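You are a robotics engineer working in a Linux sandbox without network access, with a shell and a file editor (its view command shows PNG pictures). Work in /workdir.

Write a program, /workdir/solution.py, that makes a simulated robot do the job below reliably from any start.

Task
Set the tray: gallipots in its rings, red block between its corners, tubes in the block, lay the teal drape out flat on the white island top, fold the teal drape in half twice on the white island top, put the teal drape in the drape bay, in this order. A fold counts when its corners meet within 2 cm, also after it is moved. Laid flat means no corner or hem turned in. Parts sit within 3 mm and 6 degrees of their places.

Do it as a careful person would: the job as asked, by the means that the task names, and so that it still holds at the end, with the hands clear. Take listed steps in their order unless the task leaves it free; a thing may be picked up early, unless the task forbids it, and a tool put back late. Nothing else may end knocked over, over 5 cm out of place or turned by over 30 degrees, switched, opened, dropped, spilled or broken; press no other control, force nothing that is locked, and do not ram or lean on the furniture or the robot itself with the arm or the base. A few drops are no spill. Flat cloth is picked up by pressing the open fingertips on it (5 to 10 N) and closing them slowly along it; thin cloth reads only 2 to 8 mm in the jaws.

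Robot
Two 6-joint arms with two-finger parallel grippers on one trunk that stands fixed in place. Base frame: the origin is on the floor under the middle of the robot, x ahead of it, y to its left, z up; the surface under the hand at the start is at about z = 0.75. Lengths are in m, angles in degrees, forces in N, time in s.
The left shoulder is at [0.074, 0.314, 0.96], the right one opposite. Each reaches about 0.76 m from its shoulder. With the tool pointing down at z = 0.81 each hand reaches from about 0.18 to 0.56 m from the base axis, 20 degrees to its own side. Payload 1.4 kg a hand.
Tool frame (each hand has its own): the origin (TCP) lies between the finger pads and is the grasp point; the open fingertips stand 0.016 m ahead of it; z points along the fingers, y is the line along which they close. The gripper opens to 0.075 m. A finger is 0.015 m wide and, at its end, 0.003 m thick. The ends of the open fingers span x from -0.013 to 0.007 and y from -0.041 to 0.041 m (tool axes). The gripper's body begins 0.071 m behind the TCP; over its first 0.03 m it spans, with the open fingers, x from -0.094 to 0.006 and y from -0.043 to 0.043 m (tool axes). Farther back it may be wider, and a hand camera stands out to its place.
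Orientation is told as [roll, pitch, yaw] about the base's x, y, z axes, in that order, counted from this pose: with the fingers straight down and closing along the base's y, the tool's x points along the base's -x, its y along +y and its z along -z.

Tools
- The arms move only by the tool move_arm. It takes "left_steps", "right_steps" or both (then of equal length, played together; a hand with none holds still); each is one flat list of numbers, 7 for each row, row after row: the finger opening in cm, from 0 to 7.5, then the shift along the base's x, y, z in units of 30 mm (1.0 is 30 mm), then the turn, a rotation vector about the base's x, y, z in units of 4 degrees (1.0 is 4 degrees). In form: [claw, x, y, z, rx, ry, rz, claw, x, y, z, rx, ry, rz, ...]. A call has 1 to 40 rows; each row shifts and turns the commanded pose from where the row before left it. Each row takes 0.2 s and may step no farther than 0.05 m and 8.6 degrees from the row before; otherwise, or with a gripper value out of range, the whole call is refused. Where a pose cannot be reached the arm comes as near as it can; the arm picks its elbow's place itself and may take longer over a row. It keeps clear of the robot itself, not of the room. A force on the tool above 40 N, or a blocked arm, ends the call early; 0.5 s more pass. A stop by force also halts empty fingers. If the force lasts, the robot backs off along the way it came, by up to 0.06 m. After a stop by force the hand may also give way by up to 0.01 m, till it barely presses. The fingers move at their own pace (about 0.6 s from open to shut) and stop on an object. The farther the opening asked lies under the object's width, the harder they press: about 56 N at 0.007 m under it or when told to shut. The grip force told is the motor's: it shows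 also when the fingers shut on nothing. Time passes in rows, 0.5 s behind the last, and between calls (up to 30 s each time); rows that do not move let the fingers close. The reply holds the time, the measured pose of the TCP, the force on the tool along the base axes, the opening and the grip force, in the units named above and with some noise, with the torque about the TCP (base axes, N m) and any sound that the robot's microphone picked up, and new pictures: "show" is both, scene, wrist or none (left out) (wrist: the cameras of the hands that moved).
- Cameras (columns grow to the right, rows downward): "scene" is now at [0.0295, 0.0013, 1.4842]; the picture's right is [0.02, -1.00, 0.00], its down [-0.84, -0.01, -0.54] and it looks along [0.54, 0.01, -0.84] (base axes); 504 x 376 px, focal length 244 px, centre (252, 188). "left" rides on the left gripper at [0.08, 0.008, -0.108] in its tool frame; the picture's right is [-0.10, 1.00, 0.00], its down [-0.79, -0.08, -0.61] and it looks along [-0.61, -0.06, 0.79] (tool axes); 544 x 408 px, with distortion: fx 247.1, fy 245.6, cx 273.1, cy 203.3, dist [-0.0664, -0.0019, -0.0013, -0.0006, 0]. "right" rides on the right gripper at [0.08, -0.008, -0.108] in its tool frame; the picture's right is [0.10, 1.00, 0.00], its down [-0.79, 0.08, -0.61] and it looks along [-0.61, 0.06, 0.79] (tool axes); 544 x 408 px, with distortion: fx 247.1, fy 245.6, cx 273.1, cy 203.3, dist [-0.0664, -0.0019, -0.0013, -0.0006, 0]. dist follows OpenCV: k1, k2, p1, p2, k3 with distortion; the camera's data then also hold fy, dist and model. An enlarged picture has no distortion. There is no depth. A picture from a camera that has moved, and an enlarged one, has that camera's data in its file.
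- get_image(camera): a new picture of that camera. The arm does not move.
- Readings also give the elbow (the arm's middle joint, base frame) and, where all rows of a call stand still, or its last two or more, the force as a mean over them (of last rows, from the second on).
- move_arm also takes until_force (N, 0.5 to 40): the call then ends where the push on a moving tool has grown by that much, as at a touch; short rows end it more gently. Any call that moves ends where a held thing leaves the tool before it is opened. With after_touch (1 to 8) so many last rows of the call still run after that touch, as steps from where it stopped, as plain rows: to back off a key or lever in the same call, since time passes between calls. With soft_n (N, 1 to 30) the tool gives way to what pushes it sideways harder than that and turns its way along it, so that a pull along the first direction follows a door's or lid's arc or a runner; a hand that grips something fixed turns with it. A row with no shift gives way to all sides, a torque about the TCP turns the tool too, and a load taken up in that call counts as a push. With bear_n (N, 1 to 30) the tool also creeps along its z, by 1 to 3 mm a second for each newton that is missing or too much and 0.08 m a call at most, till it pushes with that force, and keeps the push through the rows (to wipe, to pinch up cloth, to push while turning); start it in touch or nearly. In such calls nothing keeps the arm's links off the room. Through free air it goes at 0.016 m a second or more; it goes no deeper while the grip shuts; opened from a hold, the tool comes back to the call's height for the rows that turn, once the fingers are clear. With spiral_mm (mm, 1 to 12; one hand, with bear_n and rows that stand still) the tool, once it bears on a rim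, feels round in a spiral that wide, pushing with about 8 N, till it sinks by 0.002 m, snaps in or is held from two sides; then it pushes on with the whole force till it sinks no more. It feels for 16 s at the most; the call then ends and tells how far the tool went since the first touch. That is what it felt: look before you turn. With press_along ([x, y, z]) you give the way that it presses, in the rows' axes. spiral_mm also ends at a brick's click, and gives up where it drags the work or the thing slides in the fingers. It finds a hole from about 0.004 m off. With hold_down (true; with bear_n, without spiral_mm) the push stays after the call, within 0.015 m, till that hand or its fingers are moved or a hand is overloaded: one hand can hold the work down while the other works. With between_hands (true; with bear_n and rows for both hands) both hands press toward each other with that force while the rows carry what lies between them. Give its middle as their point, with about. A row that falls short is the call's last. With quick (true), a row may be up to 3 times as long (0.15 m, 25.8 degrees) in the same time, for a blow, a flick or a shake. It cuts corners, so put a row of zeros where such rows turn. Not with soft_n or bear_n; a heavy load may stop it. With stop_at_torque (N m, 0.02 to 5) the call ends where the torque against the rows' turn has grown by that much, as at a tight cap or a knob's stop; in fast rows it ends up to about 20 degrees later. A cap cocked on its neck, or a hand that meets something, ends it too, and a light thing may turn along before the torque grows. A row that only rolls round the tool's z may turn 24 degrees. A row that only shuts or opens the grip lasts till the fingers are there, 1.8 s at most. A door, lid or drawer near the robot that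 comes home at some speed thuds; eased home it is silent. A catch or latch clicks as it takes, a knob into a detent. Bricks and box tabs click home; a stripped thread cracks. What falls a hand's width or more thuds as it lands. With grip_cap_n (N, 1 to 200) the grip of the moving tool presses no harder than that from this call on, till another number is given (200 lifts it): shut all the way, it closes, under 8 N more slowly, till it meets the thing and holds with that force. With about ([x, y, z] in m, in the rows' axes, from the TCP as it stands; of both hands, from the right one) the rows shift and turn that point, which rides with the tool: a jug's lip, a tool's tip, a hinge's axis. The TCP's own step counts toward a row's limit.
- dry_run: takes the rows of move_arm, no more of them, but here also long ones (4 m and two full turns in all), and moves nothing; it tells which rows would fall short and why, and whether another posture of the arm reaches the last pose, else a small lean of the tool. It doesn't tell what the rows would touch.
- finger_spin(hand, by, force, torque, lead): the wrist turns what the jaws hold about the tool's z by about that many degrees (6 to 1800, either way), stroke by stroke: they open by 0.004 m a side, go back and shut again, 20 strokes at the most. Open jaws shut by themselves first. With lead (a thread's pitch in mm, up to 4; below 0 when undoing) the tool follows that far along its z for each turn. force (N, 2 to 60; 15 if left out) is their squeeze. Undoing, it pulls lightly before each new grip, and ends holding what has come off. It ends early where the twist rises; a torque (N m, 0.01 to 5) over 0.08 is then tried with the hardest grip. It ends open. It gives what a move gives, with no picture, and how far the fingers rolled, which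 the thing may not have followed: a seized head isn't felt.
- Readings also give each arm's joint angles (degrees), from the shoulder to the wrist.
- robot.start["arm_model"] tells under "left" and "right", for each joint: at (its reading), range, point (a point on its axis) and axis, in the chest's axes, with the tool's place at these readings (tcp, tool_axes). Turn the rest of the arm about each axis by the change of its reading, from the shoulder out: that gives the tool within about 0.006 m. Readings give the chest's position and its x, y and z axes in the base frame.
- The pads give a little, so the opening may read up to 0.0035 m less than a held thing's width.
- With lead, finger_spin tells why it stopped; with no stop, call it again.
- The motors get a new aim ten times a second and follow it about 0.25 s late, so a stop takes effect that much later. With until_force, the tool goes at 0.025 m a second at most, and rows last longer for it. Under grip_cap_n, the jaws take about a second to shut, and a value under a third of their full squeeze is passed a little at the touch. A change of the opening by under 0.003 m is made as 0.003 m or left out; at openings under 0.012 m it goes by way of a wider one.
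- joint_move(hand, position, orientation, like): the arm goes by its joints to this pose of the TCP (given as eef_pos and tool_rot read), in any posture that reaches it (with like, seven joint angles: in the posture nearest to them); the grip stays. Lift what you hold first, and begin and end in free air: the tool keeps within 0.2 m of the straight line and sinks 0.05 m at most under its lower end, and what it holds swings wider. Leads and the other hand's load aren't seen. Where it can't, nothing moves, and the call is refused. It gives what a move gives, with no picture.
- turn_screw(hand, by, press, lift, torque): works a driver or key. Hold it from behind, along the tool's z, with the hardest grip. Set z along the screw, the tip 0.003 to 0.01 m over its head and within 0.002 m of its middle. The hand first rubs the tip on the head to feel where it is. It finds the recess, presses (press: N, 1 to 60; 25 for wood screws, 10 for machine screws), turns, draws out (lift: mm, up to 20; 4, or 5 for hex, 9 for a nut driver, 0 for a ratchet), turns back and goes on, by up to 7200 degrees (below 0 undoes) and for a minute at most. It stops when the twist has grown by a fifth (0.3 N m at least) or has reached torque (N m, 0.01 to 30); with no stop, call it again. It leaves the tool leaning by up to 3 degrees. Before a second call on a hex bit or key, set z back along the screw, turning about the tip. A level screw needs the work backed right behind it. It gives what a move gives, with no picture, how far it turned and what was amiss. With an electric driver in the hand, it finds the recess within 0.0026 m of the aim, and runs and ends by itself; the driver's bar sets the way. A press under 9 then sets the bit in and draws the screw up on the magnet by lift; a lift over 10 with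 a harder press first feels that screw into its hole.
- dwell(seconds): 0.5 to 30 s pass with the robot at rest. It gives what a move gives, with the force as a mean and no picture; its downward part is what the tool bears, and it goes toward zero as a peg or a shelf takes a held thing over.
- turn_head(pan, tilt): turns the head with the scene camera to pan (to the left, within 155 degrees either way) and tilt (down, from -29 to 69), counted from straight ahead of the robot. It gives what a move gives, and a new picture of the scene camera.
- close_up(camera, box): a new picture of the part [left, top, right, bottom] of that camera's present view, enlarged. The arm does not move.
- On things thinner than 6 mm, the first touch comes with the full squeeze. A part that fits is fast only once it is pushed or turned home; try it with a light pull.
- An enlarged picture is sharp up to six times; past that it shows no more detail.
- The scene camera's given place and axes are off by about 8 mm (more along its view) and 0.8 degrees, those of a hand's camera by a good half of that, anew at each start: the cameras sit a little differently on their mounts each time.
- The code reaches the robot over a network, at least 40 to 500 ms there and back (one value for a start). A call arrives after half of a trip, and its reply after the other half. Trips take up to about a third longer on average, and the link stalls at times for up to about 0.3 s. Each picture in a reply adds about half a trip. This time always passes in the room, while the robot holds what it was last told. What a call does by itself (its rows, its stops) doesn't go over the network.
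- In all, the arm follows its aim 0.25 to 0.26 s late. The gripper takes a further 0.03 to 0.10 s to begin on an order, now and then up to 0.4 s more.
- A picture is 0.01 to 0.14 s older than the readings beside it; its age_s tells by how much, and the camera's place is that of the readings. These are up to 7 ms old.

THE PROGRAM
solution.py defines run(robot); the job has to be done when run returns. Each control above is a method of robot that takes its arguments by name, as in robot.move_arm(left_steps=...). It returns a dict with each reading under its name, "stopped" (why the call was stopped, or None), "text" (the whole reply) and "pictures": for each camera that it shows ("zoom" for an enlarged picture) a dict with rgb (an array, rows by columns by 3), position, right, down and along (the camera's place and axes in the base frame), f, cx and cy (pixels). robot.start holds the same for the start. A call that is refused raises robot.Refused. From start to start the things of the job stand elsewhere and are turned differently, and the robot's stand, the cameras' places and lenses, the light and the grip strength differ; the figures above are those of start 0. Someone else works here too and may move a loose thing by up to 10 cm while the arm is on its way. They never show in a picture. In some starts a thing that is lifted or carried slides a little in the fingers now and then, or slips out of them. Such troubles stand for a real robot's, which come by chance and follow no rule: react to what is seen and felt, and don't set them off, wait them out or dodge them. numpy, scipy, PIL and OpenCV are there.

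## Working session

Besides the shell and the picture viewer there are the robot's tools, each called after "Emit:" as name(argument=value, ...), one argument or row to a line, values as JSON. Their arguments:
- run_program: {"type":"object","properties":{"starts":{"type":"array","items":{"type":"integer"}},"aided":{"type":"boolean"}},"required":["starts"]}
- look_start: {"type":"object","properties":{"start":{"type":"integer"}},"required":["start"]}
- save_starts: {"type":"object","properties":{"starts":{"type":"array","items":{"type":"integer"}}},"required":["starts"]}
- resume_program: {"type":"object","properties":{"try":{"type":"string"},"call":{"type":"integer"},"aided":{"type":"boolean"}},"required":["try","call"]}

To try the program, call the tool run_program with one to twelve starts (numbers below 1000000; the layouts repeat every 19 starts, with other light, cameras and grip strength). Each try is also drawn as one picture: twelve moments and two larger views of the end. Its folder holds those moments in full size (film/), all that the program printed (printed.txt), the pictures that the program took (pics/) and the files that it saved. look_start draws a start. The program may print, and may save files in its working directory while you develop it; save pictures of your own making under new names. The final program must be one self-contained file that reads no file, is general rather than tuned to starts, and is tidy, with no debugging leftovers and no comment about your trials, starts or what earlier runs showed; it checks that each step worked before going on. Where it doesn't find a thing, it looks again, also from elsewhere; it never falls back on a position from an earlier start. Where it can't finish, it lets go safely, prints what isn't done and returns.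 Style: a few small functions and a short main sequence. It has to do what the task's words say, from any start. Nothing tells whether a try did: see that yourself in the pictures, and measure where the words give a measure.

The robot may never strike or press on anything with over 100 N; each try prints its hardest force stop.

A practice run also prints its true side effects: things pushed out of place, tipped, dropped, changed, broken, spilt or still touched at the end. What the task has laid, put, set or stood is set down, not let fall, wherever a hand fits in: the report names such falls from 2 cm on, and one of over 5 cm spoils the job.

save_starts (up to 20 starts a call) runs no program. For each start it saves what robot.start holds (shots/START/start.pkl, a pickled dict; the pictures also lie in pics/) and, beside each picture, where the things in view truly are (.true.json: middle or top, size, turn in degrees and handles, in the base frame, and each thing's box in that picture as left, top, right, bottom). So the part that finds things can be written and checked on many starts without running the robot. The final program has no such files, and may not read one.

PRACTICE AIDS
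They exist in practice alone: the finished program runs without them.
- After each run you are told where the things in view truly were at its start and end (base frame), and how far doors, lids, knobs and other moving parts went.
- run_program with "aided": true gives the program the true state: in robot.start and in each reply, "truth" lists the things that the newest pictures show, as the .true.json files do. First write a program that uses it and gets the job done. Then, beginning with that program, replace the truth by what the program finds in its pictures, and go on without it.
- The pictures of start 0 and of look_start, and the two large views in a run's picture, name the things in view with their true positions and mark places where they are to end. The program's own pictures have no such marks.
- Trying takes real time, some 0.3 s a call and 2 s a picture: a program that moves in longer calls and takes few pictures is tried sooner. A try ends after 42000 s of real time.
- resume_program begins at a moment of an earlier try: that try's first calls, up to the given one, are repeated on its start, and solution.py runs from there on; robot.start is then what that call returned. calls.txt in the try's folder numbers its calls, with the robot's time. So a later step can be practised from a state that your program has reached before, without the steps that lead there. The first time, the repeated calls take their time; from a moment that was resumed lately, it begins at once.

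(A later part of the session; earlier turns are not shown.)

```bash
cd /workdir && cat dev/p5_drape.py
```

```text
# ---------------------------------------------------------------- holding the drape by a hem

FINGER_END = 0.016
BESIDE = 0.008                 # a hem is taken with one finger on it and one so far beside it
LEANS, ROLLS = np.arange(-36, 73, 6), np.arange(-42, 91, 6)


class Hold:
    """A hand's place on a hem, so far along it from a corner; `inward` points across the hem into the cloth."""

    def __init__(self, arm, corner, along, reach, inward, yaw, lean=0):
        self.arm, self.corner, self.along, self.reach, self.inward = arm, corner, along, reach, inward
        self.side, self.yaw, self.lean, self.roll = np.sign(yaw), yaw, lean, 0

    @property
    def tip(self):
        return placed(self.arm.pose, [0, 0, FINGER_END])

    def pose(self, tip, lean, roll):
        """The tool's pose, leaning along the hem and rolled inwards about it, with the fingertips there."""
        upright = hand_pose(tip, heading(self.inward) + self.yaw, lean)
        axes = turn(np.cross(self.inward, UP) * np.radians(roll)) @ upright[:3, :3]
        return frame(tip - axes @ [0, 0, FINGER_END], axes)

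    def place(self, corner):
        """Where the fingertips belong when the corner lies there."""
        return level(corner + (self.along + self.inward) * self.reach, TOP)

    def sight(self, view, doubt):
        """Finds the corner, and the hand's place on the hem, in a picture; tells whether both show."""
        points = teal_outline(view)
        corner = sight_corner(points, self.corner, self.along, self.inward, doubt) if self.reach else self.corner
        hem = None if corner is None else sight_hem(points, corner + self.along * self.reach, self.inward)
        if hem is not None:
            self.corner, self.hem = corner, level(hem, TOP)
        return hem is not None

    def ease(self, tips, roll, other, rolls=ROLLS, force=0):
        """The lean and roll nearest to the wanted ones that reach these places at ease beside the other arm."""
        best = (np.inf, None)
        for cost, *tilt in sorted((1.5 * abs(a - self.lean) + abs(b - roll), a, b) for a in LEANS for b in rolls):
            if cost >= best[0]:
                break
            for tip in tips:
                cost += self.arm.strain(self.pose(tip, *tilt), other, force) / len(tips) if cost < best[0] else 0
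            best = min(best, (cost, tilt), key=lambda option: option[0])
        if best[1] is None:
            raise Failed(f"the drape is out of the {self.arm.side} arm's reach")
        return best[1]


def look_at_hem(rig, hold, tilt):
    """Brings the hand over its place on the hem, and returns a picture that shows the corner."""
    arm = hold.arm
    for back, doubt in ((0.07, 0.04), (0.15, 0.12), (0.07, 0.04), (0.11, 0.12), (0.07, 0.04)):
        tip = level(hold.corner + hold.along * hold.reach + hold.inward * 0.01, TOP)
        away = unit(UP * 0.4 - hold.pose(tip, *hold.ease([tip], tilt, NO_BALLS))[:3, 2])
        over = tip + away * back
        rig.travel({arm: hold.pose(over, *hold.ease([tip + UP * 0.01, over], tilt, rig.hull_beside(arm)))})
        view = rig.look(arm)
        if hold.sight(view, doubt) and doubt < 0.05:
            return view
    raise Slipped("the drape's hem was not where it had been seen")


def scoop(rig, hold, tilt, bite, force):
    """Presses one fingertip on the cloth and sweeps the hem up against it with the other."""
    arm = hold.arm
    for bite in bite + np.array([0, 0.003, 0.006, 0.009]):
        arm.opening = opening = bite + BESIDE
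        view = look_at_hem(rig, hold, tilt)
        for _ in range(4):
            tip = hold.hem + hold.inward * (bite - opening / 2)
            lean, _ = hold.ease([tip, tip + hold.inward * opening / 2], tilt, rig.hull_beside(arm), [tilt], force)
            lower = rig.press(arm, hold.pose(tip, lean, tilt), force)
            view.refresh()
            hold.sight(view, 0.04)
            off = (hold.tip - hold.hem) @ hold.inward + opening / 2 - bite
            log('NOTE press', arm.side, round(lower, 4), 'lean', lean, 'off', round(off, 4), 'J3', round(np.degrees(arm.angles[2])))
            if abs(lower) < 0.004 and abs(off) < 0.004:
                break
        inner = level(hold.tip + hold.inward * opening / 2, TOP)
        widths = np.r_[np.arange(opening - 0.005, 0.0115, -0.005), 0]
        poses = [hold.pose(inner - hold.inward * max(width, 0.003) / 2, lean, tilt) for width in widths]
        if rig.play({arm: arm.aims(poses, -force * UP)}, {arm: widths}):
            rig.grip([arm], 0)
        rig.move({arm: [shifted(poses[-1], UP * 0.012)]}, speed=0.05, learn=False)
        hold.taken = (inner - hold.hem) @ hold.inward
        log('NOTE scoop', arm.side, arm.width, 'taken', round(hold.taken, 4), 'reach', round((inner - hold.corner) @ hold.along, 4))
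        if arm.width > 0.0008:
            hold.reach, hold.start, hold.lean = (inner - hold.corner) @ hold.along, inner, lean
            return
        rig.grip([arm], opening)
        rig.move({arm: [shifted(poses[0], UP * 0.05)]})
    raise Failed("the drape's hem could not be picked up")


def gather(rig, hold):
    """Sets a fingertip on the table on either side of a corner, and shuts them on all its layers."""
    arm, force = hold.arm, 12
    for hold.reach in hold.reach + np.array([0, 0.003, 0.006]):
        arm.opening = OPEN
        view = look_at_hem(rig, hold, 0)
        for _ in range(4):
            lean, _ = hold.ease([hold.place(hold.corner)], 0, rig.hull_beside(arm), [0], force)
            lower = rig.press(arm, hold.pose(hold.place(hold.corner), lean, 0), force)
            view.refresh()
            hold.sight(view, 0.04)
            if max(abs(lower), apart(hold.tip, hold.place(hold.corner))) < 0.004:
                break
        pose, hold.start = hold.pose(level(hold.tip, TOP), lean, 0), level(hold.tip, TOP)
        widths = np.r_[np.arange(OPEN - 0.008, 0.0115, -0.008), 0]
        if rig.play({arm: arm.aims([pose] * len(widths), -force * UP)}, {arm: widths}):
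            rig.grip([arm], 0)
        log('NOTE key gather', arm.side[0], arm.width, 'lean', lean, ((hold.tip - hold.corner) @ np.c_[hold.inward, hold.along] * 1000).round())
        rig.move({arm: [shifted(pose, UP * 0.012)]}, speed=0.05, learn=False)
        if arm.width > 0.0008:
            hold.lean = lean
            return
        rig.grip([arm], OPEN)
        rig.move({arm: [shifted(pose, UP * 0.05)]})
    raise Failed("the drape's corner could not be picked up")


def carry(rig, ways, tilts=None, speed=0.12, push=(0, 0, 0)):
    """Takes the fingertips of each hold through its points, all in step; tilts holds yaw, lean and roll for each."""
    last, paths = {hold: hold.tip for hold in ways}, {hold.arm: [] for hold in ways}
    hulls = {arm: arm.hull(arm.angles + arm.offsets) for arm in rig.arms}
    for index, ends in enumerate(zip(*ways.values())):
        count = int(max(np.linalg.norm(end - last[hold]) for hold, end in zip(ways, ends)) / (0.6 * speed)) + 1
        for hold in ways if tilts else []:
            hold.yaw, hold.lean, hold.roll = np.multiply(tilts[index], [hold.side, 1, 1])
        for tips in np.linspace(list(last.values()), ends, count + 1)[1:]:
            for hold, tip in zip(ways, tips):
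                arm, other = hold.arm, hulls[rig.other(hold.arm)]
                pose = hold.pose(tip, *hold.ease([tip], hold.roll, other))
                paths[arm].append(pose)
                hulls[arm] = arm.hull(arm.solve(pose)[0] + arm.offsets)
        last = dict(zip(ways, ends))
    rig.move(paths, speed=speed, push=push)
    if any(hold.arm.opening == 0 and hold.arm.width < 0.0008 for hold in ways):
        raise Slipped("the drape slipped out of the fingers")


def let_go(rig, holds, surface=TOP):
    """Sets the held corners down, opens the fingers away from the cloth and withdraws."""
    aims, widths = {}, [0.012, 0.026, 0.04]
    for hold in holds:
        pose = shifted(hold.arm.pose, UP * (surface + 0.003 - hold.tip[2]))
        for _ in range(2):
            if abs(rig.press(hold.arm, pose, 4)) < 0.006:
                break
        outward = -hold.inward * (abs(hold.yaw) == 90)
        aims[hold.arm] = hold.arm.aims([shifted(hold.arm.pose, outward * width / 2 + UP * 0.005) for width in widths], np.zeros(3))
    probe(rig, 'down')
    rig.play(aims, {hold.arm: widths for hold in holds})
    carry(rig, {hold: hold.tip + np.outer([0.035, 0.09], UP) for hold in holds})
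    rest(rig, [hold.arm for hold in holds])


def rest(rig, arms):
    for arm in arms[::-1]:
        rig.travel({arm: rest_pose(arm)})


# ---------------------------------------------------------------- sliding the drape under the fingertips

def touch_cloth(rig, arm, point, force, lean=0, opening=0.012, yaw=None):
    """Presses the fingertips on the cloth, and returns the hand's place."""
    tip = level(point, CLOTH)
    hold = Hold(arm, tip, toward(90), 0, toward(0), arm.bearing(tip) if yaw is None else yaw, lean)
    pose = hold.pose(tip, *hold.ease([tip, tip + UP * 0.04], 0, rig.hull_beside(arm), [0], force))
    arm.opening = opening
    rig.travel({arm: shifted(pose, UP * 0.04)})
    for _ in range(3):
        if abs(rig.press(arm, pose, force)) < 0.004:
            break
    return hold


def lift_fingers(rig, holds):
    carry(rig, {hold: hold.tip + np.outer([0.012, 0.045], UP) for hold in holds}, speed=0.08)


def slide_cloth(rig, arm, point, shift):
    """Presses the fingertips on the cloth and slides it along."""
    hold = touch_cloth(rig, arm, point, 5)
    end, way = hold.tip + shift, unit(shift)
    for lead in (0, 1, 1):
        short = (end - hold.tip) @ way
        if short > 0.002:
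            carry(rig, {hold: [end + way * short * lead]}, speed=0.04, push=5 * (0.5 * way - UP))
    lift_fingers(rig, [hold])


# ---------------------------------------------------------------- spreading, folding and stowing the drape

def within_reach(rig):
    """The ends of the drape's near hem, after they have been pushed clear of the robot."""
    for _ in range(3):
        left, right = near_hem(survey_drape(rig))
        across = unit(left - right)
        ends = [(rig.left, left, -across), (rig.right, right, across)]
        close = [(arm, end, along) for arm, end, along in ends if end[0] < 0.258]
        for arm, end, along in close:
            slide_cloth(rig, arm, end + np.cross(across, UP) * 0.05 + along * 0.05, toward(0) * (0.28 - end[0]))
            rest(rig, [arm])
        if not close:
            return left, right
    raise Failed("the drape's hem lies too near the robot")


def spread(rig, tray):
    """Lifts the drape by its near hem till it hangs free, swings it out and lays it down towards the robot."""
    left, right = within_reach(rig)
    across = unit(left - right)
    inward = np.cross(across, UP)
    holds = [Hold(rig.left, left, -across, P['spread'], inward, -90), Hold(rig.right, right, across, P['spread'], inward, -90)]
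    for hold in holds:
        scoop(rig, hold, 1, 0.029, 10)
    high = DRAPE[0] - holds[0].taken + 0.035
    carry(rig, {hold: [hold.start + inward * 0.1 + UP * 0.17, hold.start + inward * 0.12 + UP * high] for hold in holds},
          [(90, 0, 20), (90, 0, 60)])
    rim = placed(tray, TRAY_RIM).min(0)
    corner = level([max(0.262, rim[0] - 0.017), rim[1] - 0.037], TOP)
    span, run = np.linalg.norm(holds[0].start - holds[1].start), 0.625 - corner[0]
    for hold in holds:
        hold.inward, hold.lean = toward(0), 0
    ends = {hold: corner + [hold.taken, -holds[0].reach - aside, 0] for hold, aside in zip(holds, (0, span))}
    carry(rig, {hold: [end + [run - 0.135, 0, high]] for hold, end in ends.items()}, [(90, 0, 75)])
    rig.call("dwell", seconds=1.5)
    path = np.array([[run, 0, high], [run - 0.02, 0, run - 0.02], [0.2, 0, 0.225], [0.03, 0, 0.065]])
    carry(rig, {hold: end + path for hold, end in ends.items()}, [(90, 0, roll) for roll in (75, 70, 45, 10)], speed=0.23)
    carry(rig, {hold: [end + UP * 0.02] for hold, end in ends.items()}, [(90, 0, 0)], speed=0.08)
    let_go(rig, holds)


def smooth(rig):
    """Draws the far corners forward where a ridge keeps a side short."""
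    corners = four_corners(survey_drape(rig))
    for near, far, other in (corners[[0, 3, 2]], corners[[1, 2, 3]]):
        way, short = unit(far - near), DRAPE[0] - np.linalg.norm(far - near)
        if short > 0.014:
            slide_cloth(rig, rig.right, far - way * 0.06 + unit(other - far) * 0.045, way * (short - 0.006))
    rest(rig, [rig.right])


def take_near_corners(rig, depths):
    left, right, far_right, far_left = four_corners(survey_drape(rig))
    way = unit(far_left + far_right - left - right)
    across = np.cross(way, UP)
    holds = [Hold(rig.left, left, across, depths[0], way, -45, 42), Hold(rig.right, right, -across, depths[1], way, 45, 42)]
    for hold in holds[::-1]:
        gather(rig, hold)
    return holds


def landing_places(holds, free, shares):
    """Where the fingertips let go for the held corners to fall on the free ones, without stretching the hem."""
    ends = [hold.place(free[hold]) + hold.along * P['in'] - hold.inward * (2 * hold.reach + P['back']) for hold in holds]
    excess = max(0, apart(*ends) - apart(holds[0].start, holds[1].start) + 0.002)
    log('NOTE closer', round(excess, 4))
    return {hold: end + hold.along * excess * share for hold, end, share in zip(holds, ends, shares)}


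def fold(rig, tray, length, depth, shares):
    """Lifts the near corners till the far ones are drawn within reach, and turns them over onto those."""
    holds, far = take_near_corners(rig, (depth, depth)), max(0.24, tray[0, 3] - 0.075) + length / 2
    way, near = holds[0].inward, np.mean([hold.corner[0] for hold in holds])
    ahead, half, high = 0.235 - near, length / 2 - 0.03, length + 0.295 - far
    rise = np.outer([0, ahead, ahead, ahead + 0.02], way) + np.outer([0.06, half, high, half], UP)
    carry(rig, {hold: hold.start + hold.along * 0.003 + rise for hold in holds}, [(20, 0, 0)] + [(0, -18, 0)] * 2 + [(0, 0, 0)])
    free, seen = {hold: hold.corner + way * (far - near) for hold in holds}, set()
    for stages in ([], [(0.5, 0.7)], [(0.27, 0.5)]):
        if stages:
            carry(rig, {hold: end + half * np.array(stages) @ [-way, UP]
                        for hold, end in landing_places(holds, free, shares).items()}, speed=0.1)
        for hold in holds[::-1]:
            corner = sight_corner(teal_outline(rig.look(hold.arm)), free[hold], hold.along, -way, 0.06)
            note_free(hold, corner, free)
            if corner is not None:
                for other in set(holds) - seen - {hold}:
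                    free[other] = free[other] + corner - free[hold]
                free[hold] = corner
                seen.add(hold)
    ends = landing_places(holds, free, shares)
    carry(rig, {hold: [end - way * 0.02 + UP * 0.05, end + UP * P['H']] for hold, end in ends.items()}, [(-25, -30, 0), (-45, -36, 0)], 0.08)
    rig.settle({hold.arm: shifted(hold.arm.pose, end + UP * P['H'] - hold.tip) for hold, end in ends.items()}, 0.0015, 2)
    note_release(rig, holds, free)
    rig.grip(rig.arms, 0.06, 3)
    carry(rig, {hold: [hold.tip + UP * 0.05] for hold in holds}, [(0, 0, 0)])
    rest(rig, rig.arms)


def press_crease(rig):
    """Presses the open fingertips on the crease, all along it."""
    points = survey_drape(rig)
    left, right = four_corners(points)[:2]
    along, last = unit(right - left), apart(left, right) - OPEN - 0.016
    for start in np.unique(np.minimum([0, 0.025, 0.05, 0.15, 0.175, 0.2, last], last)):
        spot = left + along * (start + OPEN / 2 + 0.008)
        edge = sight_hem(points, spot, np.cross(UP, along))
        spot = (spot if edge is None else edge) + np.cross(UP, along) * 0.008
        lift_fingers(rig, [touch_cloth(rig, rig.right, spot, 8, opening=OPEN, yaw=heading(along) + 90)])
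    rest(rig, [rig.right])


def right_rim(tray):
    return placed(tray, TRAY_RIM)[:, 1].min()


def turn_right(rig, places, spots):
    """Slides the folded drape through these places, turning it by a quarter under a fingertip of each hand."""
    corners = four_corners(survey_drape(rig))
    knots = np.vstack([[*corners.mean(0)[:2], heading([1, -1, -1, 1] @ corners) - 90], np.c_[places, [-30, -60, -93]]])
    path = np.vstack([knots[0], *(np.linspace(a, b, 4)[1:] for a, b in zip(knots, knots[1:]))])
    ways = {}
    for arm, spot, lean in zip(rig.arms, spots, (30, 12)):
        first, *tips = [placed(upright(level(place, CLOTH), place[2]), [*spot, 0]) for place in path]
        ways[touch_cloth(rig, arm, first, 4, lean, 0.004)] = tips
    carry(rig, ways, speed=0.08, push=-4 * UP)
    lift_fingers(rig, ways)
    rest(rig, rig.arms)


def turn_strip(rig, tray):
    rim = right_rim(tray)
    turn_right(rig, [(0.43, rim - 0.232), (0.47, rim - 0.21), (0.5, rim - 0.165)], [(-0.078, 0.03), (0.06, -0.125)])


def turn_packet(rig, tray):
    rim = right_rim(tray)
    turn_right(rig, [(0.4, rim - 0.165), (0.415, rim - 0.165), (0.425, rim - 0.15)], [(-0.055, 0.07), (0.04, -0.07)])


def stow(rig, tray):
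    """Lifts the packet by its near corners, and lays it into the bay."""
    holds = take_near_corners(rig, (0.016, P['deep']))
    pairs(rig, 'held', FOUR)
    carry(rig, {hold: hold.start + np.array([[0.04, 0, 0.1], [0.14, 0, 0.25]]) for hold in holds}, [(45, 18, 0)] * 2)
    span = apart(holds[0].start, holds[1].start) - 0.004
    ends = {hold: placed(tray, BAY + [-0.085, -hold.side * span / 2, 0]) for hold in holds}
    for hold in holds:
        hold.inward = tray[:3, 0]
    carry(rig, {hold: [end + [0.14, 0, 0.23]] for hold, end in ends.items()})
    probe(rig, 'over'); pairs(rig, 'over', FOUR)
    carry(rig, {hold: end + np.array([[0.14, 0, 0.15], [0.04, 0, 0.07], [0, 0, 0.02]]) for hold, end in ends.items()},
          [(45, lean, 0) for lean in (18, 24, 36)], speed=0.1)
    let_go(rig, holds, FLOOR)
```

```bash
cd /workdir && cat dev/p4_drape_sight.py dev/d0.py dev/e28.py dev/dbg.py; cat b.sh r.sh tmp/k.sh tmp/pk.sh
```

```text
# ---------------------------------------------------------------- seeing the drape

CLOTH = TOP + 0.002                # height of the drape's hems
DRAPE = np.array([0.412, 0.353])    # its length and width


def teal_mask(view):
    """The drape's pixels, with those that its sheen makes pale."""
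    red, green, blue = colours(view)
    hue, strength = (blue < 1.12 * green) & (blue > red), (green - red - 4) / (green + red + 1)
    _, labels = cv2.connectedComponents((hue & (strength > 0.075)).astype(np.uint8))
    sure = np.bincount(labels[hue & (strength > 0.22)], minlength=labels.max() + 1)
    return (sure > np.maximum(20, 0.02 * np.bincount(labels.ravel())))[labels] & (labels > 0)


def teal_outline(view, z=CLOTH):
    """Points along the drape's outline, where it shows against something light."""
    mask = teal_mask(view)
    if mask.sum() < 100:
        return np.zeros((0, 3))
    pixels = outline(view, mask, view.rgb[..., 0])
    lightest = cv2.dilate(colours(view)[0], np.ones((7, 7)))[tuple(np.round(pixels).astype(int).T[::-1])]
    return view.on_level(pixels[lightest > 1.3 * np.median(view.rgb[..., 0][mask]) + 15], z)


def flat_points(points):
    return np.asarray(points, np.float32)[:, :2].copy()


def survey_drape(rig):
    """The drape's outline in an enlarged picture from the head."""
    for view in head_views(rig):
        patches = [view.on_level(pixels_of(blob), CLOTH) for blob in blobs(teal_mask(view), 300)]
        patch = next((patch for patch in patches if np.linalg.norm(patch.mean(0)[:2]) < 0.85), None)
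        if patch is not None and view.shows(view.project(patch)).all():
            hull = cv2.convexHull(flat_points(patch))
            points = teal_outline(rig.zoom(np.vstack([patch + [0.03, 0.03, 0], patch - [0.03, 0.03, 0]])))
            points = points[[cv2.pointPolygonTest(hull, point, True) > -0.015 for point in flat_points(points)]]
            if len(points) > 100:
                return points
    raise Failed("the drape was not found")


def near_hem(points):
    """The left and right ends of the widest side that faces the robot and is about straight."""
    hull = cv2.approxPolyDP(cv2.convexHull(flat_points(points)), 0.005, True)[:, 0]
    hull = np.c_[hull, np.full(len(hull), CLOTH)]
    sides = [(a, b) for a in hull for b in hull
             if a[1] > b[1] and ((a - hull) @ np.cross(unit(a - b), UP)).max() < 0.022]
    return max(sides, key=lambda side: side[0][1] - side[1][1])


def four_corners(points):
    """The corners of an outline: near left, near right, far right and far left."""
    yaw = wrapped(cv2.minAreaRect(flat_points(points))[2], 90)
    return np.array([points[(points @ toward(yaw + angle)).argmax()] for angle in (135, 225, 315, 45)])


def side_lengths(corners):
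    return np.linalg.norm(corners - np.roll(corners, -1, axis=0), axis=1)


def sight_corner(points, guess, along, inward, doubt):
    """The corner of an outline, near the guess, from which its sides run these two ways; or None."""
    near = points[np.linalg.norm((points - guess)[:, :2], axis=1) < doubt + 0.015]
    if not len(near):
        return None
    tip = corner = near[(near @ (along + inward)).argmin()]
    for way, across in ((along, inward), (inward, along)):
        run, aside = (points - tip) @ way, (points - tip) @ across
        aside = aside[(np.abs(run - 0.02) < 0.011) & (np.abs(aside) < 0.6 * run)]
        if len(aside) < 3:
            return None
        corner = corner + across * np.median(aside)
    return corner if apart(corner, guess) < doubt else None


def sight_hem(points, guess, inward):
    """The point of an outline that lies straight in or out from the guess; or None."""
    depth, aside = (points - guess) @ inward, (points - guess) @ np.cross(UP, inward)
    depth = depth[(np.abs(aside) < 0.025) & (np.abs(depth) < 0.03)]
    return guess + inward * np.median(depth) if len(depth) >= 6 else None


def has_size(points, sides, play):
    """Whether an outline is a rectangle with these sides, ahead and across, so that nothing is turned in or out."""
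    corners = four_corners(points)
    polygon = flat_points(corners)
    astray = np.percentile([abs(cv2.pointPolygonTest(polygon, point, True)) for point in flat_points(points)], 99)
    log('NOTE size', ((side_lengths(corners) - np.tile(sides[::-1], 2)) * 1000).round(), round(astray * 1000))
    return max(*np.abs(side_lengths(corners) - np.tile(sides[::-1], 2)), astray) < play
STEP=[0]; AT=['start']
def begin(robot):
    if robot.start['time']>1:
        rig,st=restore(robot); STEP[0]=st.get('step',0); AT[0]=st['name']; return rig,st['tray']
    rig=Rig(robot); tray=get_bearings(rig)
    log('tray',tray[:3,3],heading(tray[:3,0]),TRUTH['transfer tray'][0]['centre'],rig.head_errors)
    dump(rig,'cal',tray=tray); return rig,tray
def set_tubes(rig,tray):
    for a in rig.arms: a.obstacles=np.array([[*placed(tray,CORNERS+[0,s,z]),0.016] for s in(-0.015,0.015) for z in (0.072,0.05)])
PROBE=[True]
def probe(rig,name):
    if PROBE[0]: log('NOTE probe',name); snap(rig)
def report(rig,name,tray):
    pts=survey_drape(rig); c=corners(); log('NOTE',name,'sides',side_lengths(four_corners(pts)),'AB DC AD BC AC BD',[int(1000*np.linalg.norm(c[i]-c[j])) for i,j in((0,1),(3,2),(0,3),(1,2),(0,2),(1,3))])
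    dump(rig,name,tray=tray)
def set_tubes(rig,tray):
    rim=np.vstack([np.linspace(a,b,16) for a,b in zip(TRAY_RIM,np.roll(TRAY_RIM,1,0))])
    for a in rig.arms: a.obstacles=np.vstack([np.c_[placed(tray,rim)-UP*0.008,np.full(64,0.014)],[[*placed(tray,CORNERS+[0,s,z]),0.016] for s in(-0.015,0.015) for z in (0.072,0.05)]])
def holds_of(rig,st):
    hs=[]
    for a,d in zip(rig.arms,st['holds']):
        h=Hold.__new__(Hold); h.__dict__.update(d); h.arm=a; hs.append(h)
    return hs
LAYOUTS={0: [0.434, -0.245], 1: [0.413, -0.225], 2: [0.353, -0.274], 3: [0.429, -0.178], 4: [0.443, -0.259], 5: [0.461, -0.187], 6: [0.432, -0.176], 7: [0.428, -0.198], 8: [0.418, -0.247], 9: [0.462, -0.344], 10: [0.485, -0.261], 11: [0.469, -0.171], 12: [0.436, -0.18], 13: [0.36, -0.146], 14: [0.379, -0.332], 15: [0.414, -0.339], 16: [0.407, -0.274], 17: [0.376, -0.252], 18: [0.411, -0.253]}
def layout(robot):
    c=np.array([t for t in robot.start['truth'] if t['name']=='teal drape'][0]['centre'][:2])
    return min(LAYOUTS,key=lambda k:np.linalg.norm(c-LAYOUTS[k]))
def inspect(rig,arm,p,yaws=(90,)):
    box=p+np.array([[.045,.045,0],[-.045,-.045,0],[.045,-.045,0],[-.045,.045,0]])
    for yaw in yaws:
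        pose,=easiest(arm,([viewing_pose(p,yaw+dy,lean,0.2)] for lean in range(5,56,5) for dy in (0,-20,-40,-60)),rig.hull_beside(arm))
        rig.travel({arm:pose}); rig.zoom(box,arm)
def true_nudges(rig):
    R=rig.right
    for rnd in range(3):
        rig.travel({R:rest_pose(R)}); c=corners(rig); moved=False
        for top,bot in ((0,1),(3,2)):
            p=level(c[bot],CLOTH)
            rig.zoom(p+np.array([[.06,.06,0],[-.06,-.06,0]]))
        for top,bot in ((0,1),(3,2)):
            p=level(c[bot],CLOTH); e=level(c[bot]-c[top],0)
            if rnd==0: inspect(rig,R,p)
            if np.linalg.norm(e)>0.006 and rnd<2:
                a=unit(level(c[2]+c[1]-2*c[bot],0)); b=np.cross(UP,a); b*=np.sign(b[1])
                slide_cloth(rig,R,level(c[top],CLOTH)+0.02*(a+b),e); moved=True
        if not moved: break
    rig.travel({R:rest_pose(R)})
NAMES={GALLIPOT:'steel gallipot',BLOCK:'red tube block',TUBE:'flushing tube'}
def check(part,tray,pose):
    if not TRUTH: return
    O=level(np.array(TRUTH['transfer tray'][0]['centre'])+[-0.1277,-0.0012,0],FLOOR); c=placed(np.linalg.inv(tray)@pose,UP*part.size[2]/2)
    if part is TUBE: O=np.array(TRUTH['red tube block'][0]['centre'])-UP*0.014-CORNERS
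    t=min(TRUTH[NAMES[part]],key=lambda t:np.linalg.norm(t['centre']-O-c))
    log('NOTE    true-est',((t['centre']-O-c)*1000).round(1),'tilt',t['tilt'])
def guarded(f):
    def run(robot):
        try: f(robot)
        except Exception as e:
            import traceback; log('NOTE FAILED',repr(e),[(fr.name,fr.lineno) for fr in traceback.extract_tb(e.__traceback__)])
    return run

def pairs(rig,name,ps=((0,3),(1,2))):
    c=corners(rig); log('NOTE',name,[((c[a]-c[b])*1000).round().astype(int).tolist() for a,b in ps],'max',int(1000*max(np.linalg.norm(c[a]-c[b]) for a,b in (ps if len(ps)==2 else [(i,j) for i in range(4) for j in range(i)])))); return c
FOUR=((0,3),(1,3),(2,3))
def note_free(hold,corner,free):
    if not TRUTH: return
    c=np.array(TRUTH['teal drape'][0]['own_corners']); true=c[np.linalg.norm(c-free[hold],axis=1).argmin()]
    log('NOTE free',hold.arm.side,None if corner is None else (((corner-free[hold])[:2]*1000).round(),((corner-true)[:2]*1000).round()))
def report(rig,name,tray,ps=((0,3),(1,2))):
    pts=survey_drape(rig); log('NOTE sides',(side_lengths(four_corners(pts))*1000).round()); pairs(None,name,ps); dump(rig,name,tray=tray,step=STEP[0]+1)
def note_release(rig,holds,free):
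    if TRUTH: corners(rig)
    log('NOTE release',[(((h.tip-free[h])*1000).round(),h.arm.pose[:3,2].round(2),free[h][:2].round(3)) for h in holds])
P=dict(spread=0.04,d1=0.012,d2=0.014,deep=0.021,H=0.03,back=0.008); P['in']=0.003
def cloth_chain(rig,tray,last=99):
    TWO=((0,3),(1,2))
    steps=[('flat',lambda:(spread(rig,tray),smooth(rig)),((0,1),(3,2))),('fold1',lambda:fold(rig,tray,DRAPE[0],P['d1'],(0.5,0.5)),TWO),('pressed',lambda:press_crease(rig),TWO),('turned',lambda:turn_strip(rig,tray),TWO),
      ('fold2',lambda:fold(rig,tray,DRAPE[1],P['d2'],(1,0)),FOUR),('pressed2',lambda:press_crease(rig),FOUR),('turned2',lambda:turn_packet(rig,tray),FOUR),('bay',lambda:stow(rig,tray),FOUR)]
    for k in range(STEP[0],min(last,len(steps))):
        STEP[0]=k; name,f,ps=steps[k]; f(); report(rig,name,tray,ps)
        if name in ('flat','fold1','fold2','bay'): log('PEEK',_N[0])
@guarded
def run(robot):
    PROBE[0]=False
    rig,tray=begin(robot); set_tubes(rig,tray); cloth_chain(rig,tray)

# ---- development only
import builtins, pickle, time
np.set_printoptions(precision=4,suppress=True,linewidth=200)
_LOG=open("log.txt","w")
def log(*a): builtins.print(*a,file=_LOG,flush=True)
TRUTH={}
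_call=Rig.call
_N=[0]
_T=[time.process_time()]
def call(self,tool,**kw):
    cpu=time.process_time()-_T[0]
    r=_call(self,tool,**kw); _N[0]+=1; _T[0]=time.process_time()
    if r.get('truth'):
        names={t['name'] for t in r['truth']}
        for n in names: TRUTH[n]=[t for t in r['truth'] if t['name']==n]
    s=f"#{_N[0]} {tool} t={r.get('time')}"+(f" cpu={cpu:.1f}" if cpu>1 else '')
    for a in self.arms:
        if a.side+'_steps' in kw:
            e=''
            if hasattr(a,'goal'): e='err '+str(((a.forward(a.angles)[0]-a.forward(a.goal)[0])[:3,3]*1000).round(1))+str(np.degrees(a.angles-a.goal).round(1))
            s+=f" | {a.side[0]} n={len(kw[a.side+'_steps'])//7} at {a.point} {e} F{a.force} w={a.width} g={r[a.side+'_grasp_force']}"
    s+=' '+str({k:v for k,v in kw.items() if not k.endswith('_steps')} or '')
    extra=[l for l in r['text'].split('\n') if not l.startswith(('time','left_','right_','chest','head','left joints','right joints')) and 'times; it has' not in l]
    log(s,*extra)
    return r
Rig.call=call
_view=Rig.view
VIEWS=[]
def view(self,picture,arm=None):
    v=_view(self,picture,arm); v.n=_N[0]
    pickle.dump(dict(n=_N[0],picture={k:x for k,x in picture.items()},pose=v.pose,side=arm and arm.side,tool=arm.pose if arm else None,width=arm.width if arm else None,arms=[a.pose for a in self.arms],state=[{k:x for k,x in a.__dict__.items()} for a in self.arms],head=self.head_errors,cast=self.casts[arm.side if arm else 'scene'],truth=dict(TRUTH)),open(f'view_{_N[0]:03d}.pkl','wb'))
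    return v
Rig.view=view
def dump(rig,name,**extra):
    pickle.dump(dict(arms=[{k:v for k,v in a.__dict__.items()} for a in rig.arms],head=rig.head_errors,casts=rig.casts,eyes=[(rig.eyes[a][0].pose,rig.eyes[a][0].lens,rig.eyes[a][0].dist,rig.eyes[a][0].size,rig.eyes[a][1]) for a in rig.arms],n=_N[0],**extra),open(name+'.pkl','wb'))
    log('DUMP',name,'at call',_N[0])
def drape_truth(rig):
    t=TRUTH.get('teal drape')
    if t: log('DRAPE',{k:v for k,v in t[0].items() if k not in('name','corners')}); return np.array(t[0]['own_corners'])

def restore(robot):
    import base64
    sts=[pickle.loads(base64.b64decode(x)) for x in STATE]
    st=min(sts,key=lambda st:sum(np.abs(np.radians(robot.start[d['side']+'_joint angles'])[JOINTS]-d['angles']).sum() for d in st['arms'])+abs(st['time']-robot.start['time'])*(0.01 if st['time'] else 0))
    rig=Rig.__new__(Rig); rig.robot=robot; rig.arms=[]
    for d in st['arms']:
        a=Arm.__new__(Arm); a.obstacles=np.zeros((0,4)); a.__dict__.update(d); rig.arms.append(a)
    rig.left,rig.right=rig.arms; rig.head_errors=st['head']; _N[0]=st['n']
    rig.casts=st.get('casts') or {c:np.ones(3) for c in('scene','left','right')}
    rig.eyes={}
    for a,e in zip(rig.arms,st.get('eyes',[None,None])):
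        if e is None: rig.eyes[a]=(rig.look(a),a.pose); continue
        v=View.__new__(View); v.pose,v.lens,v.dist,v.size=e[:4]; rig.eyes[a]=(v,e[4])
    rig.look()
    return rig,st
def corners(rig=None):
    if rig: rig.look()
    t=TRUTH['teal drape'][0]; c=np.array(t['own_corners'])
    log('DRAPE',(c[:,:3]*1000).round().astype(int).tolist(),{k:v for k,v in t.items() if k not in('name','corners','own_corners','box','centre','size')})
    return c
def snap(rig,pts=None):
    c=corners(rig) if pts is None else pts
    m=np.array(TRUTH['teal drape'][0]['centre']); pts=np.vstack([c,m])
    return rig.zoom(np.vstack([pts+[0.06,0.06,0],pts-[0.06,0.06,0]]))

_clear=Rig.clearance
def clearance(self,aims):
    c=_clear(self,aims)
    if c<0.03: log('NOTE clearance',round(c,3))
    return c
Rig.clearance=clearance
#!/bin/bash
# development build: parts + debug hooks + experiment
cd /workdir; cat dev/p[0-9]_*.py dev/dbg.py "$@" > solution.py; python3 -m py_compile solution.py && date
#!/bin/bash
# resume build: r.sh 065_2:fold1,065_0:flat files...
cd /workdir; python3 - "$1" <<'PY'
import sys,base64,pickle,re
L=[]
for item in sys.argv[1].split(','):
    r,d=item.split(':'); r=r.replace('_','_start')
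    st=pickle.load(open(f'runs/{r}/{d}.pkl','rb')); st['name']=d
    st['time']=float(re.search(rf"^{st['n']} ([0-9.]+)",open(f'runs/{r}/calls.txt').read(),re.M).group(1))
    L.append(base64.b64encode(pickle.dumps(st))); print(r,d,'call',st['n'],st['time'])
open('tmp/state.py','w').write(f'STATE={L!r}\n')
PY
shift; ./b.sh tmp/state.py "$@"
#!/bin/bash
# k.sh RUN.. : one-line digest of reports
cd /workdir; for r in "$@"; do for d in runs/$r*; do echo -n "${d#runs/}: "; grep -E "^NOTE .*(max [0-9]|FAILED|^NOTE (layers|key))|^NOTE (layers|key)|DUMP|stopped|left the" $d/log.txt | sed -E 's/NOTE //; s/DUMP [a-z0-9]* at call /@/; s/, / /g; s/ \| .* (stopped in)/ \1/; s/\[\(.run.*\((.[a-z_]*. [0-9]*)\) \((.[a-z_]*. [0-9]*)\)\]/\1 \2/' | cut -c1-150 | tr '\n' ';' ; echo; done; done
#!/bin/bash
# pk.sh cols scale RUN.. : montage of the PEEK pictures
cd /workdir; c=$1; s=$2; shift 2; a=""; for r in "$@"; do for d in runs/$r*; do n=$(grep -E "^PEEK" $d/log.txt | sed 's/.* //' | paste -sd,); [ -n "$n" ] && a="$a $(echo ${d#runs/} | sed 's/_start/_/'):$n"; done; done; python3 tmp/vm.py $c $s $a > /dev/null
```

```bash
cd /workdir; tmp/k.sh 075
```

```text
075_start0: @21;flat [[-40 326 0] [-19 355 0]] max 355;@62;FAILED Slipped("the drape's hem was not where it had been seen") 'gather' 1296 'look_at_hem' 1256;
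075_start10: @21;flat [[4 340 0] [14 357 0]] max 357;@55;key gather r 0.0018 lean 42 [11.  5.];#70 move_arm t=152.8 stopped in row 6 (left hand): the held thing left the tool; the commanded pose is now the measured one;key gather l 0.0016 lean 24 [11. 15.];fold1 [[18 -8 4] [5 0 19]] max 20;@91;pressed [[19 -8 5] [5 1 20]] max 21;@126;turned [[-7 -22 4] [-5 2 20]] max 23;@140;FAILED Slipped("the drape's hem was not where it had been seen") 'gather' 1296 'look_at_hem' 1256;
075_start11: @21;flat [[-11 340 -2] [-2 357 0]] max 357;@57;key gather r 0.0017 lean 6 [ 9. 16.];key gather l 0.003 lean 0 [12. 15.];fold1 [[93 -15 0] [38 11 20]] max 94;@90;pressed [[102 -10 0] [45 8 18]] max 102;@123;turned [[2 -106 0] [12 -43 18]] max 106;@139;FAILED Slipped("the drape's hem was not where it had been seen") 'gather' 1296 'look_at_hem' 1256;
075_start14: @21;flat [[5 340 0] [0 356 0]] max 356;@55;key gather r 0.0013 lean 30 [ 9. 14.];key gather l 0.0026 lean 6 [10. 10.];fold1 [[8 -12 10] [-40 49 11]] max 64;@90;pressed [[9 -12 8] [-39 51 11]] max 65;@123;turned [[-3 -8 3] [51 53 12]] max 74;@139;key gather r 0.0016 lean 42 [ 7. 12.];FAILED Slipped("the drape's hem was not where it had been seen") 'gather' 1296 'look_at_hem' 1256;
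075_start2: @21;flat [[27 335 0] [-58 333 0]] max 338;@68;#75 move_arm t=165.6 stopped in row 6 (right hand): the held thing left the tool; the commanded pose is now the measured one;key gather r 0.002 lean 0 [12. 13.];key gather l 0.0 lean 12 [20.  3.];key gather l 0.0 lean 12 [14.  2.];key gather l 0.0 lean 18 [19.  2.];FAILED Failed("the drape's corner could not be picked up") 'take_near_corners' 1447 'gather' 1315;
075_start3: @25;flat [[11 347 4] [12 356 0]] max 356;@70;key gather r 0.0021 lean 12 [ 2. 17.];key gather l 0.0 lean 12 [ 3. -1.];key gather l 0.0 lean 12 [10. -0.];key gather l 0.0 lean 18 [4. 5.];FAILED Failed("the drape's corner could not be picked up") 'take_near_corners' 1447 'gather' 1315;
```

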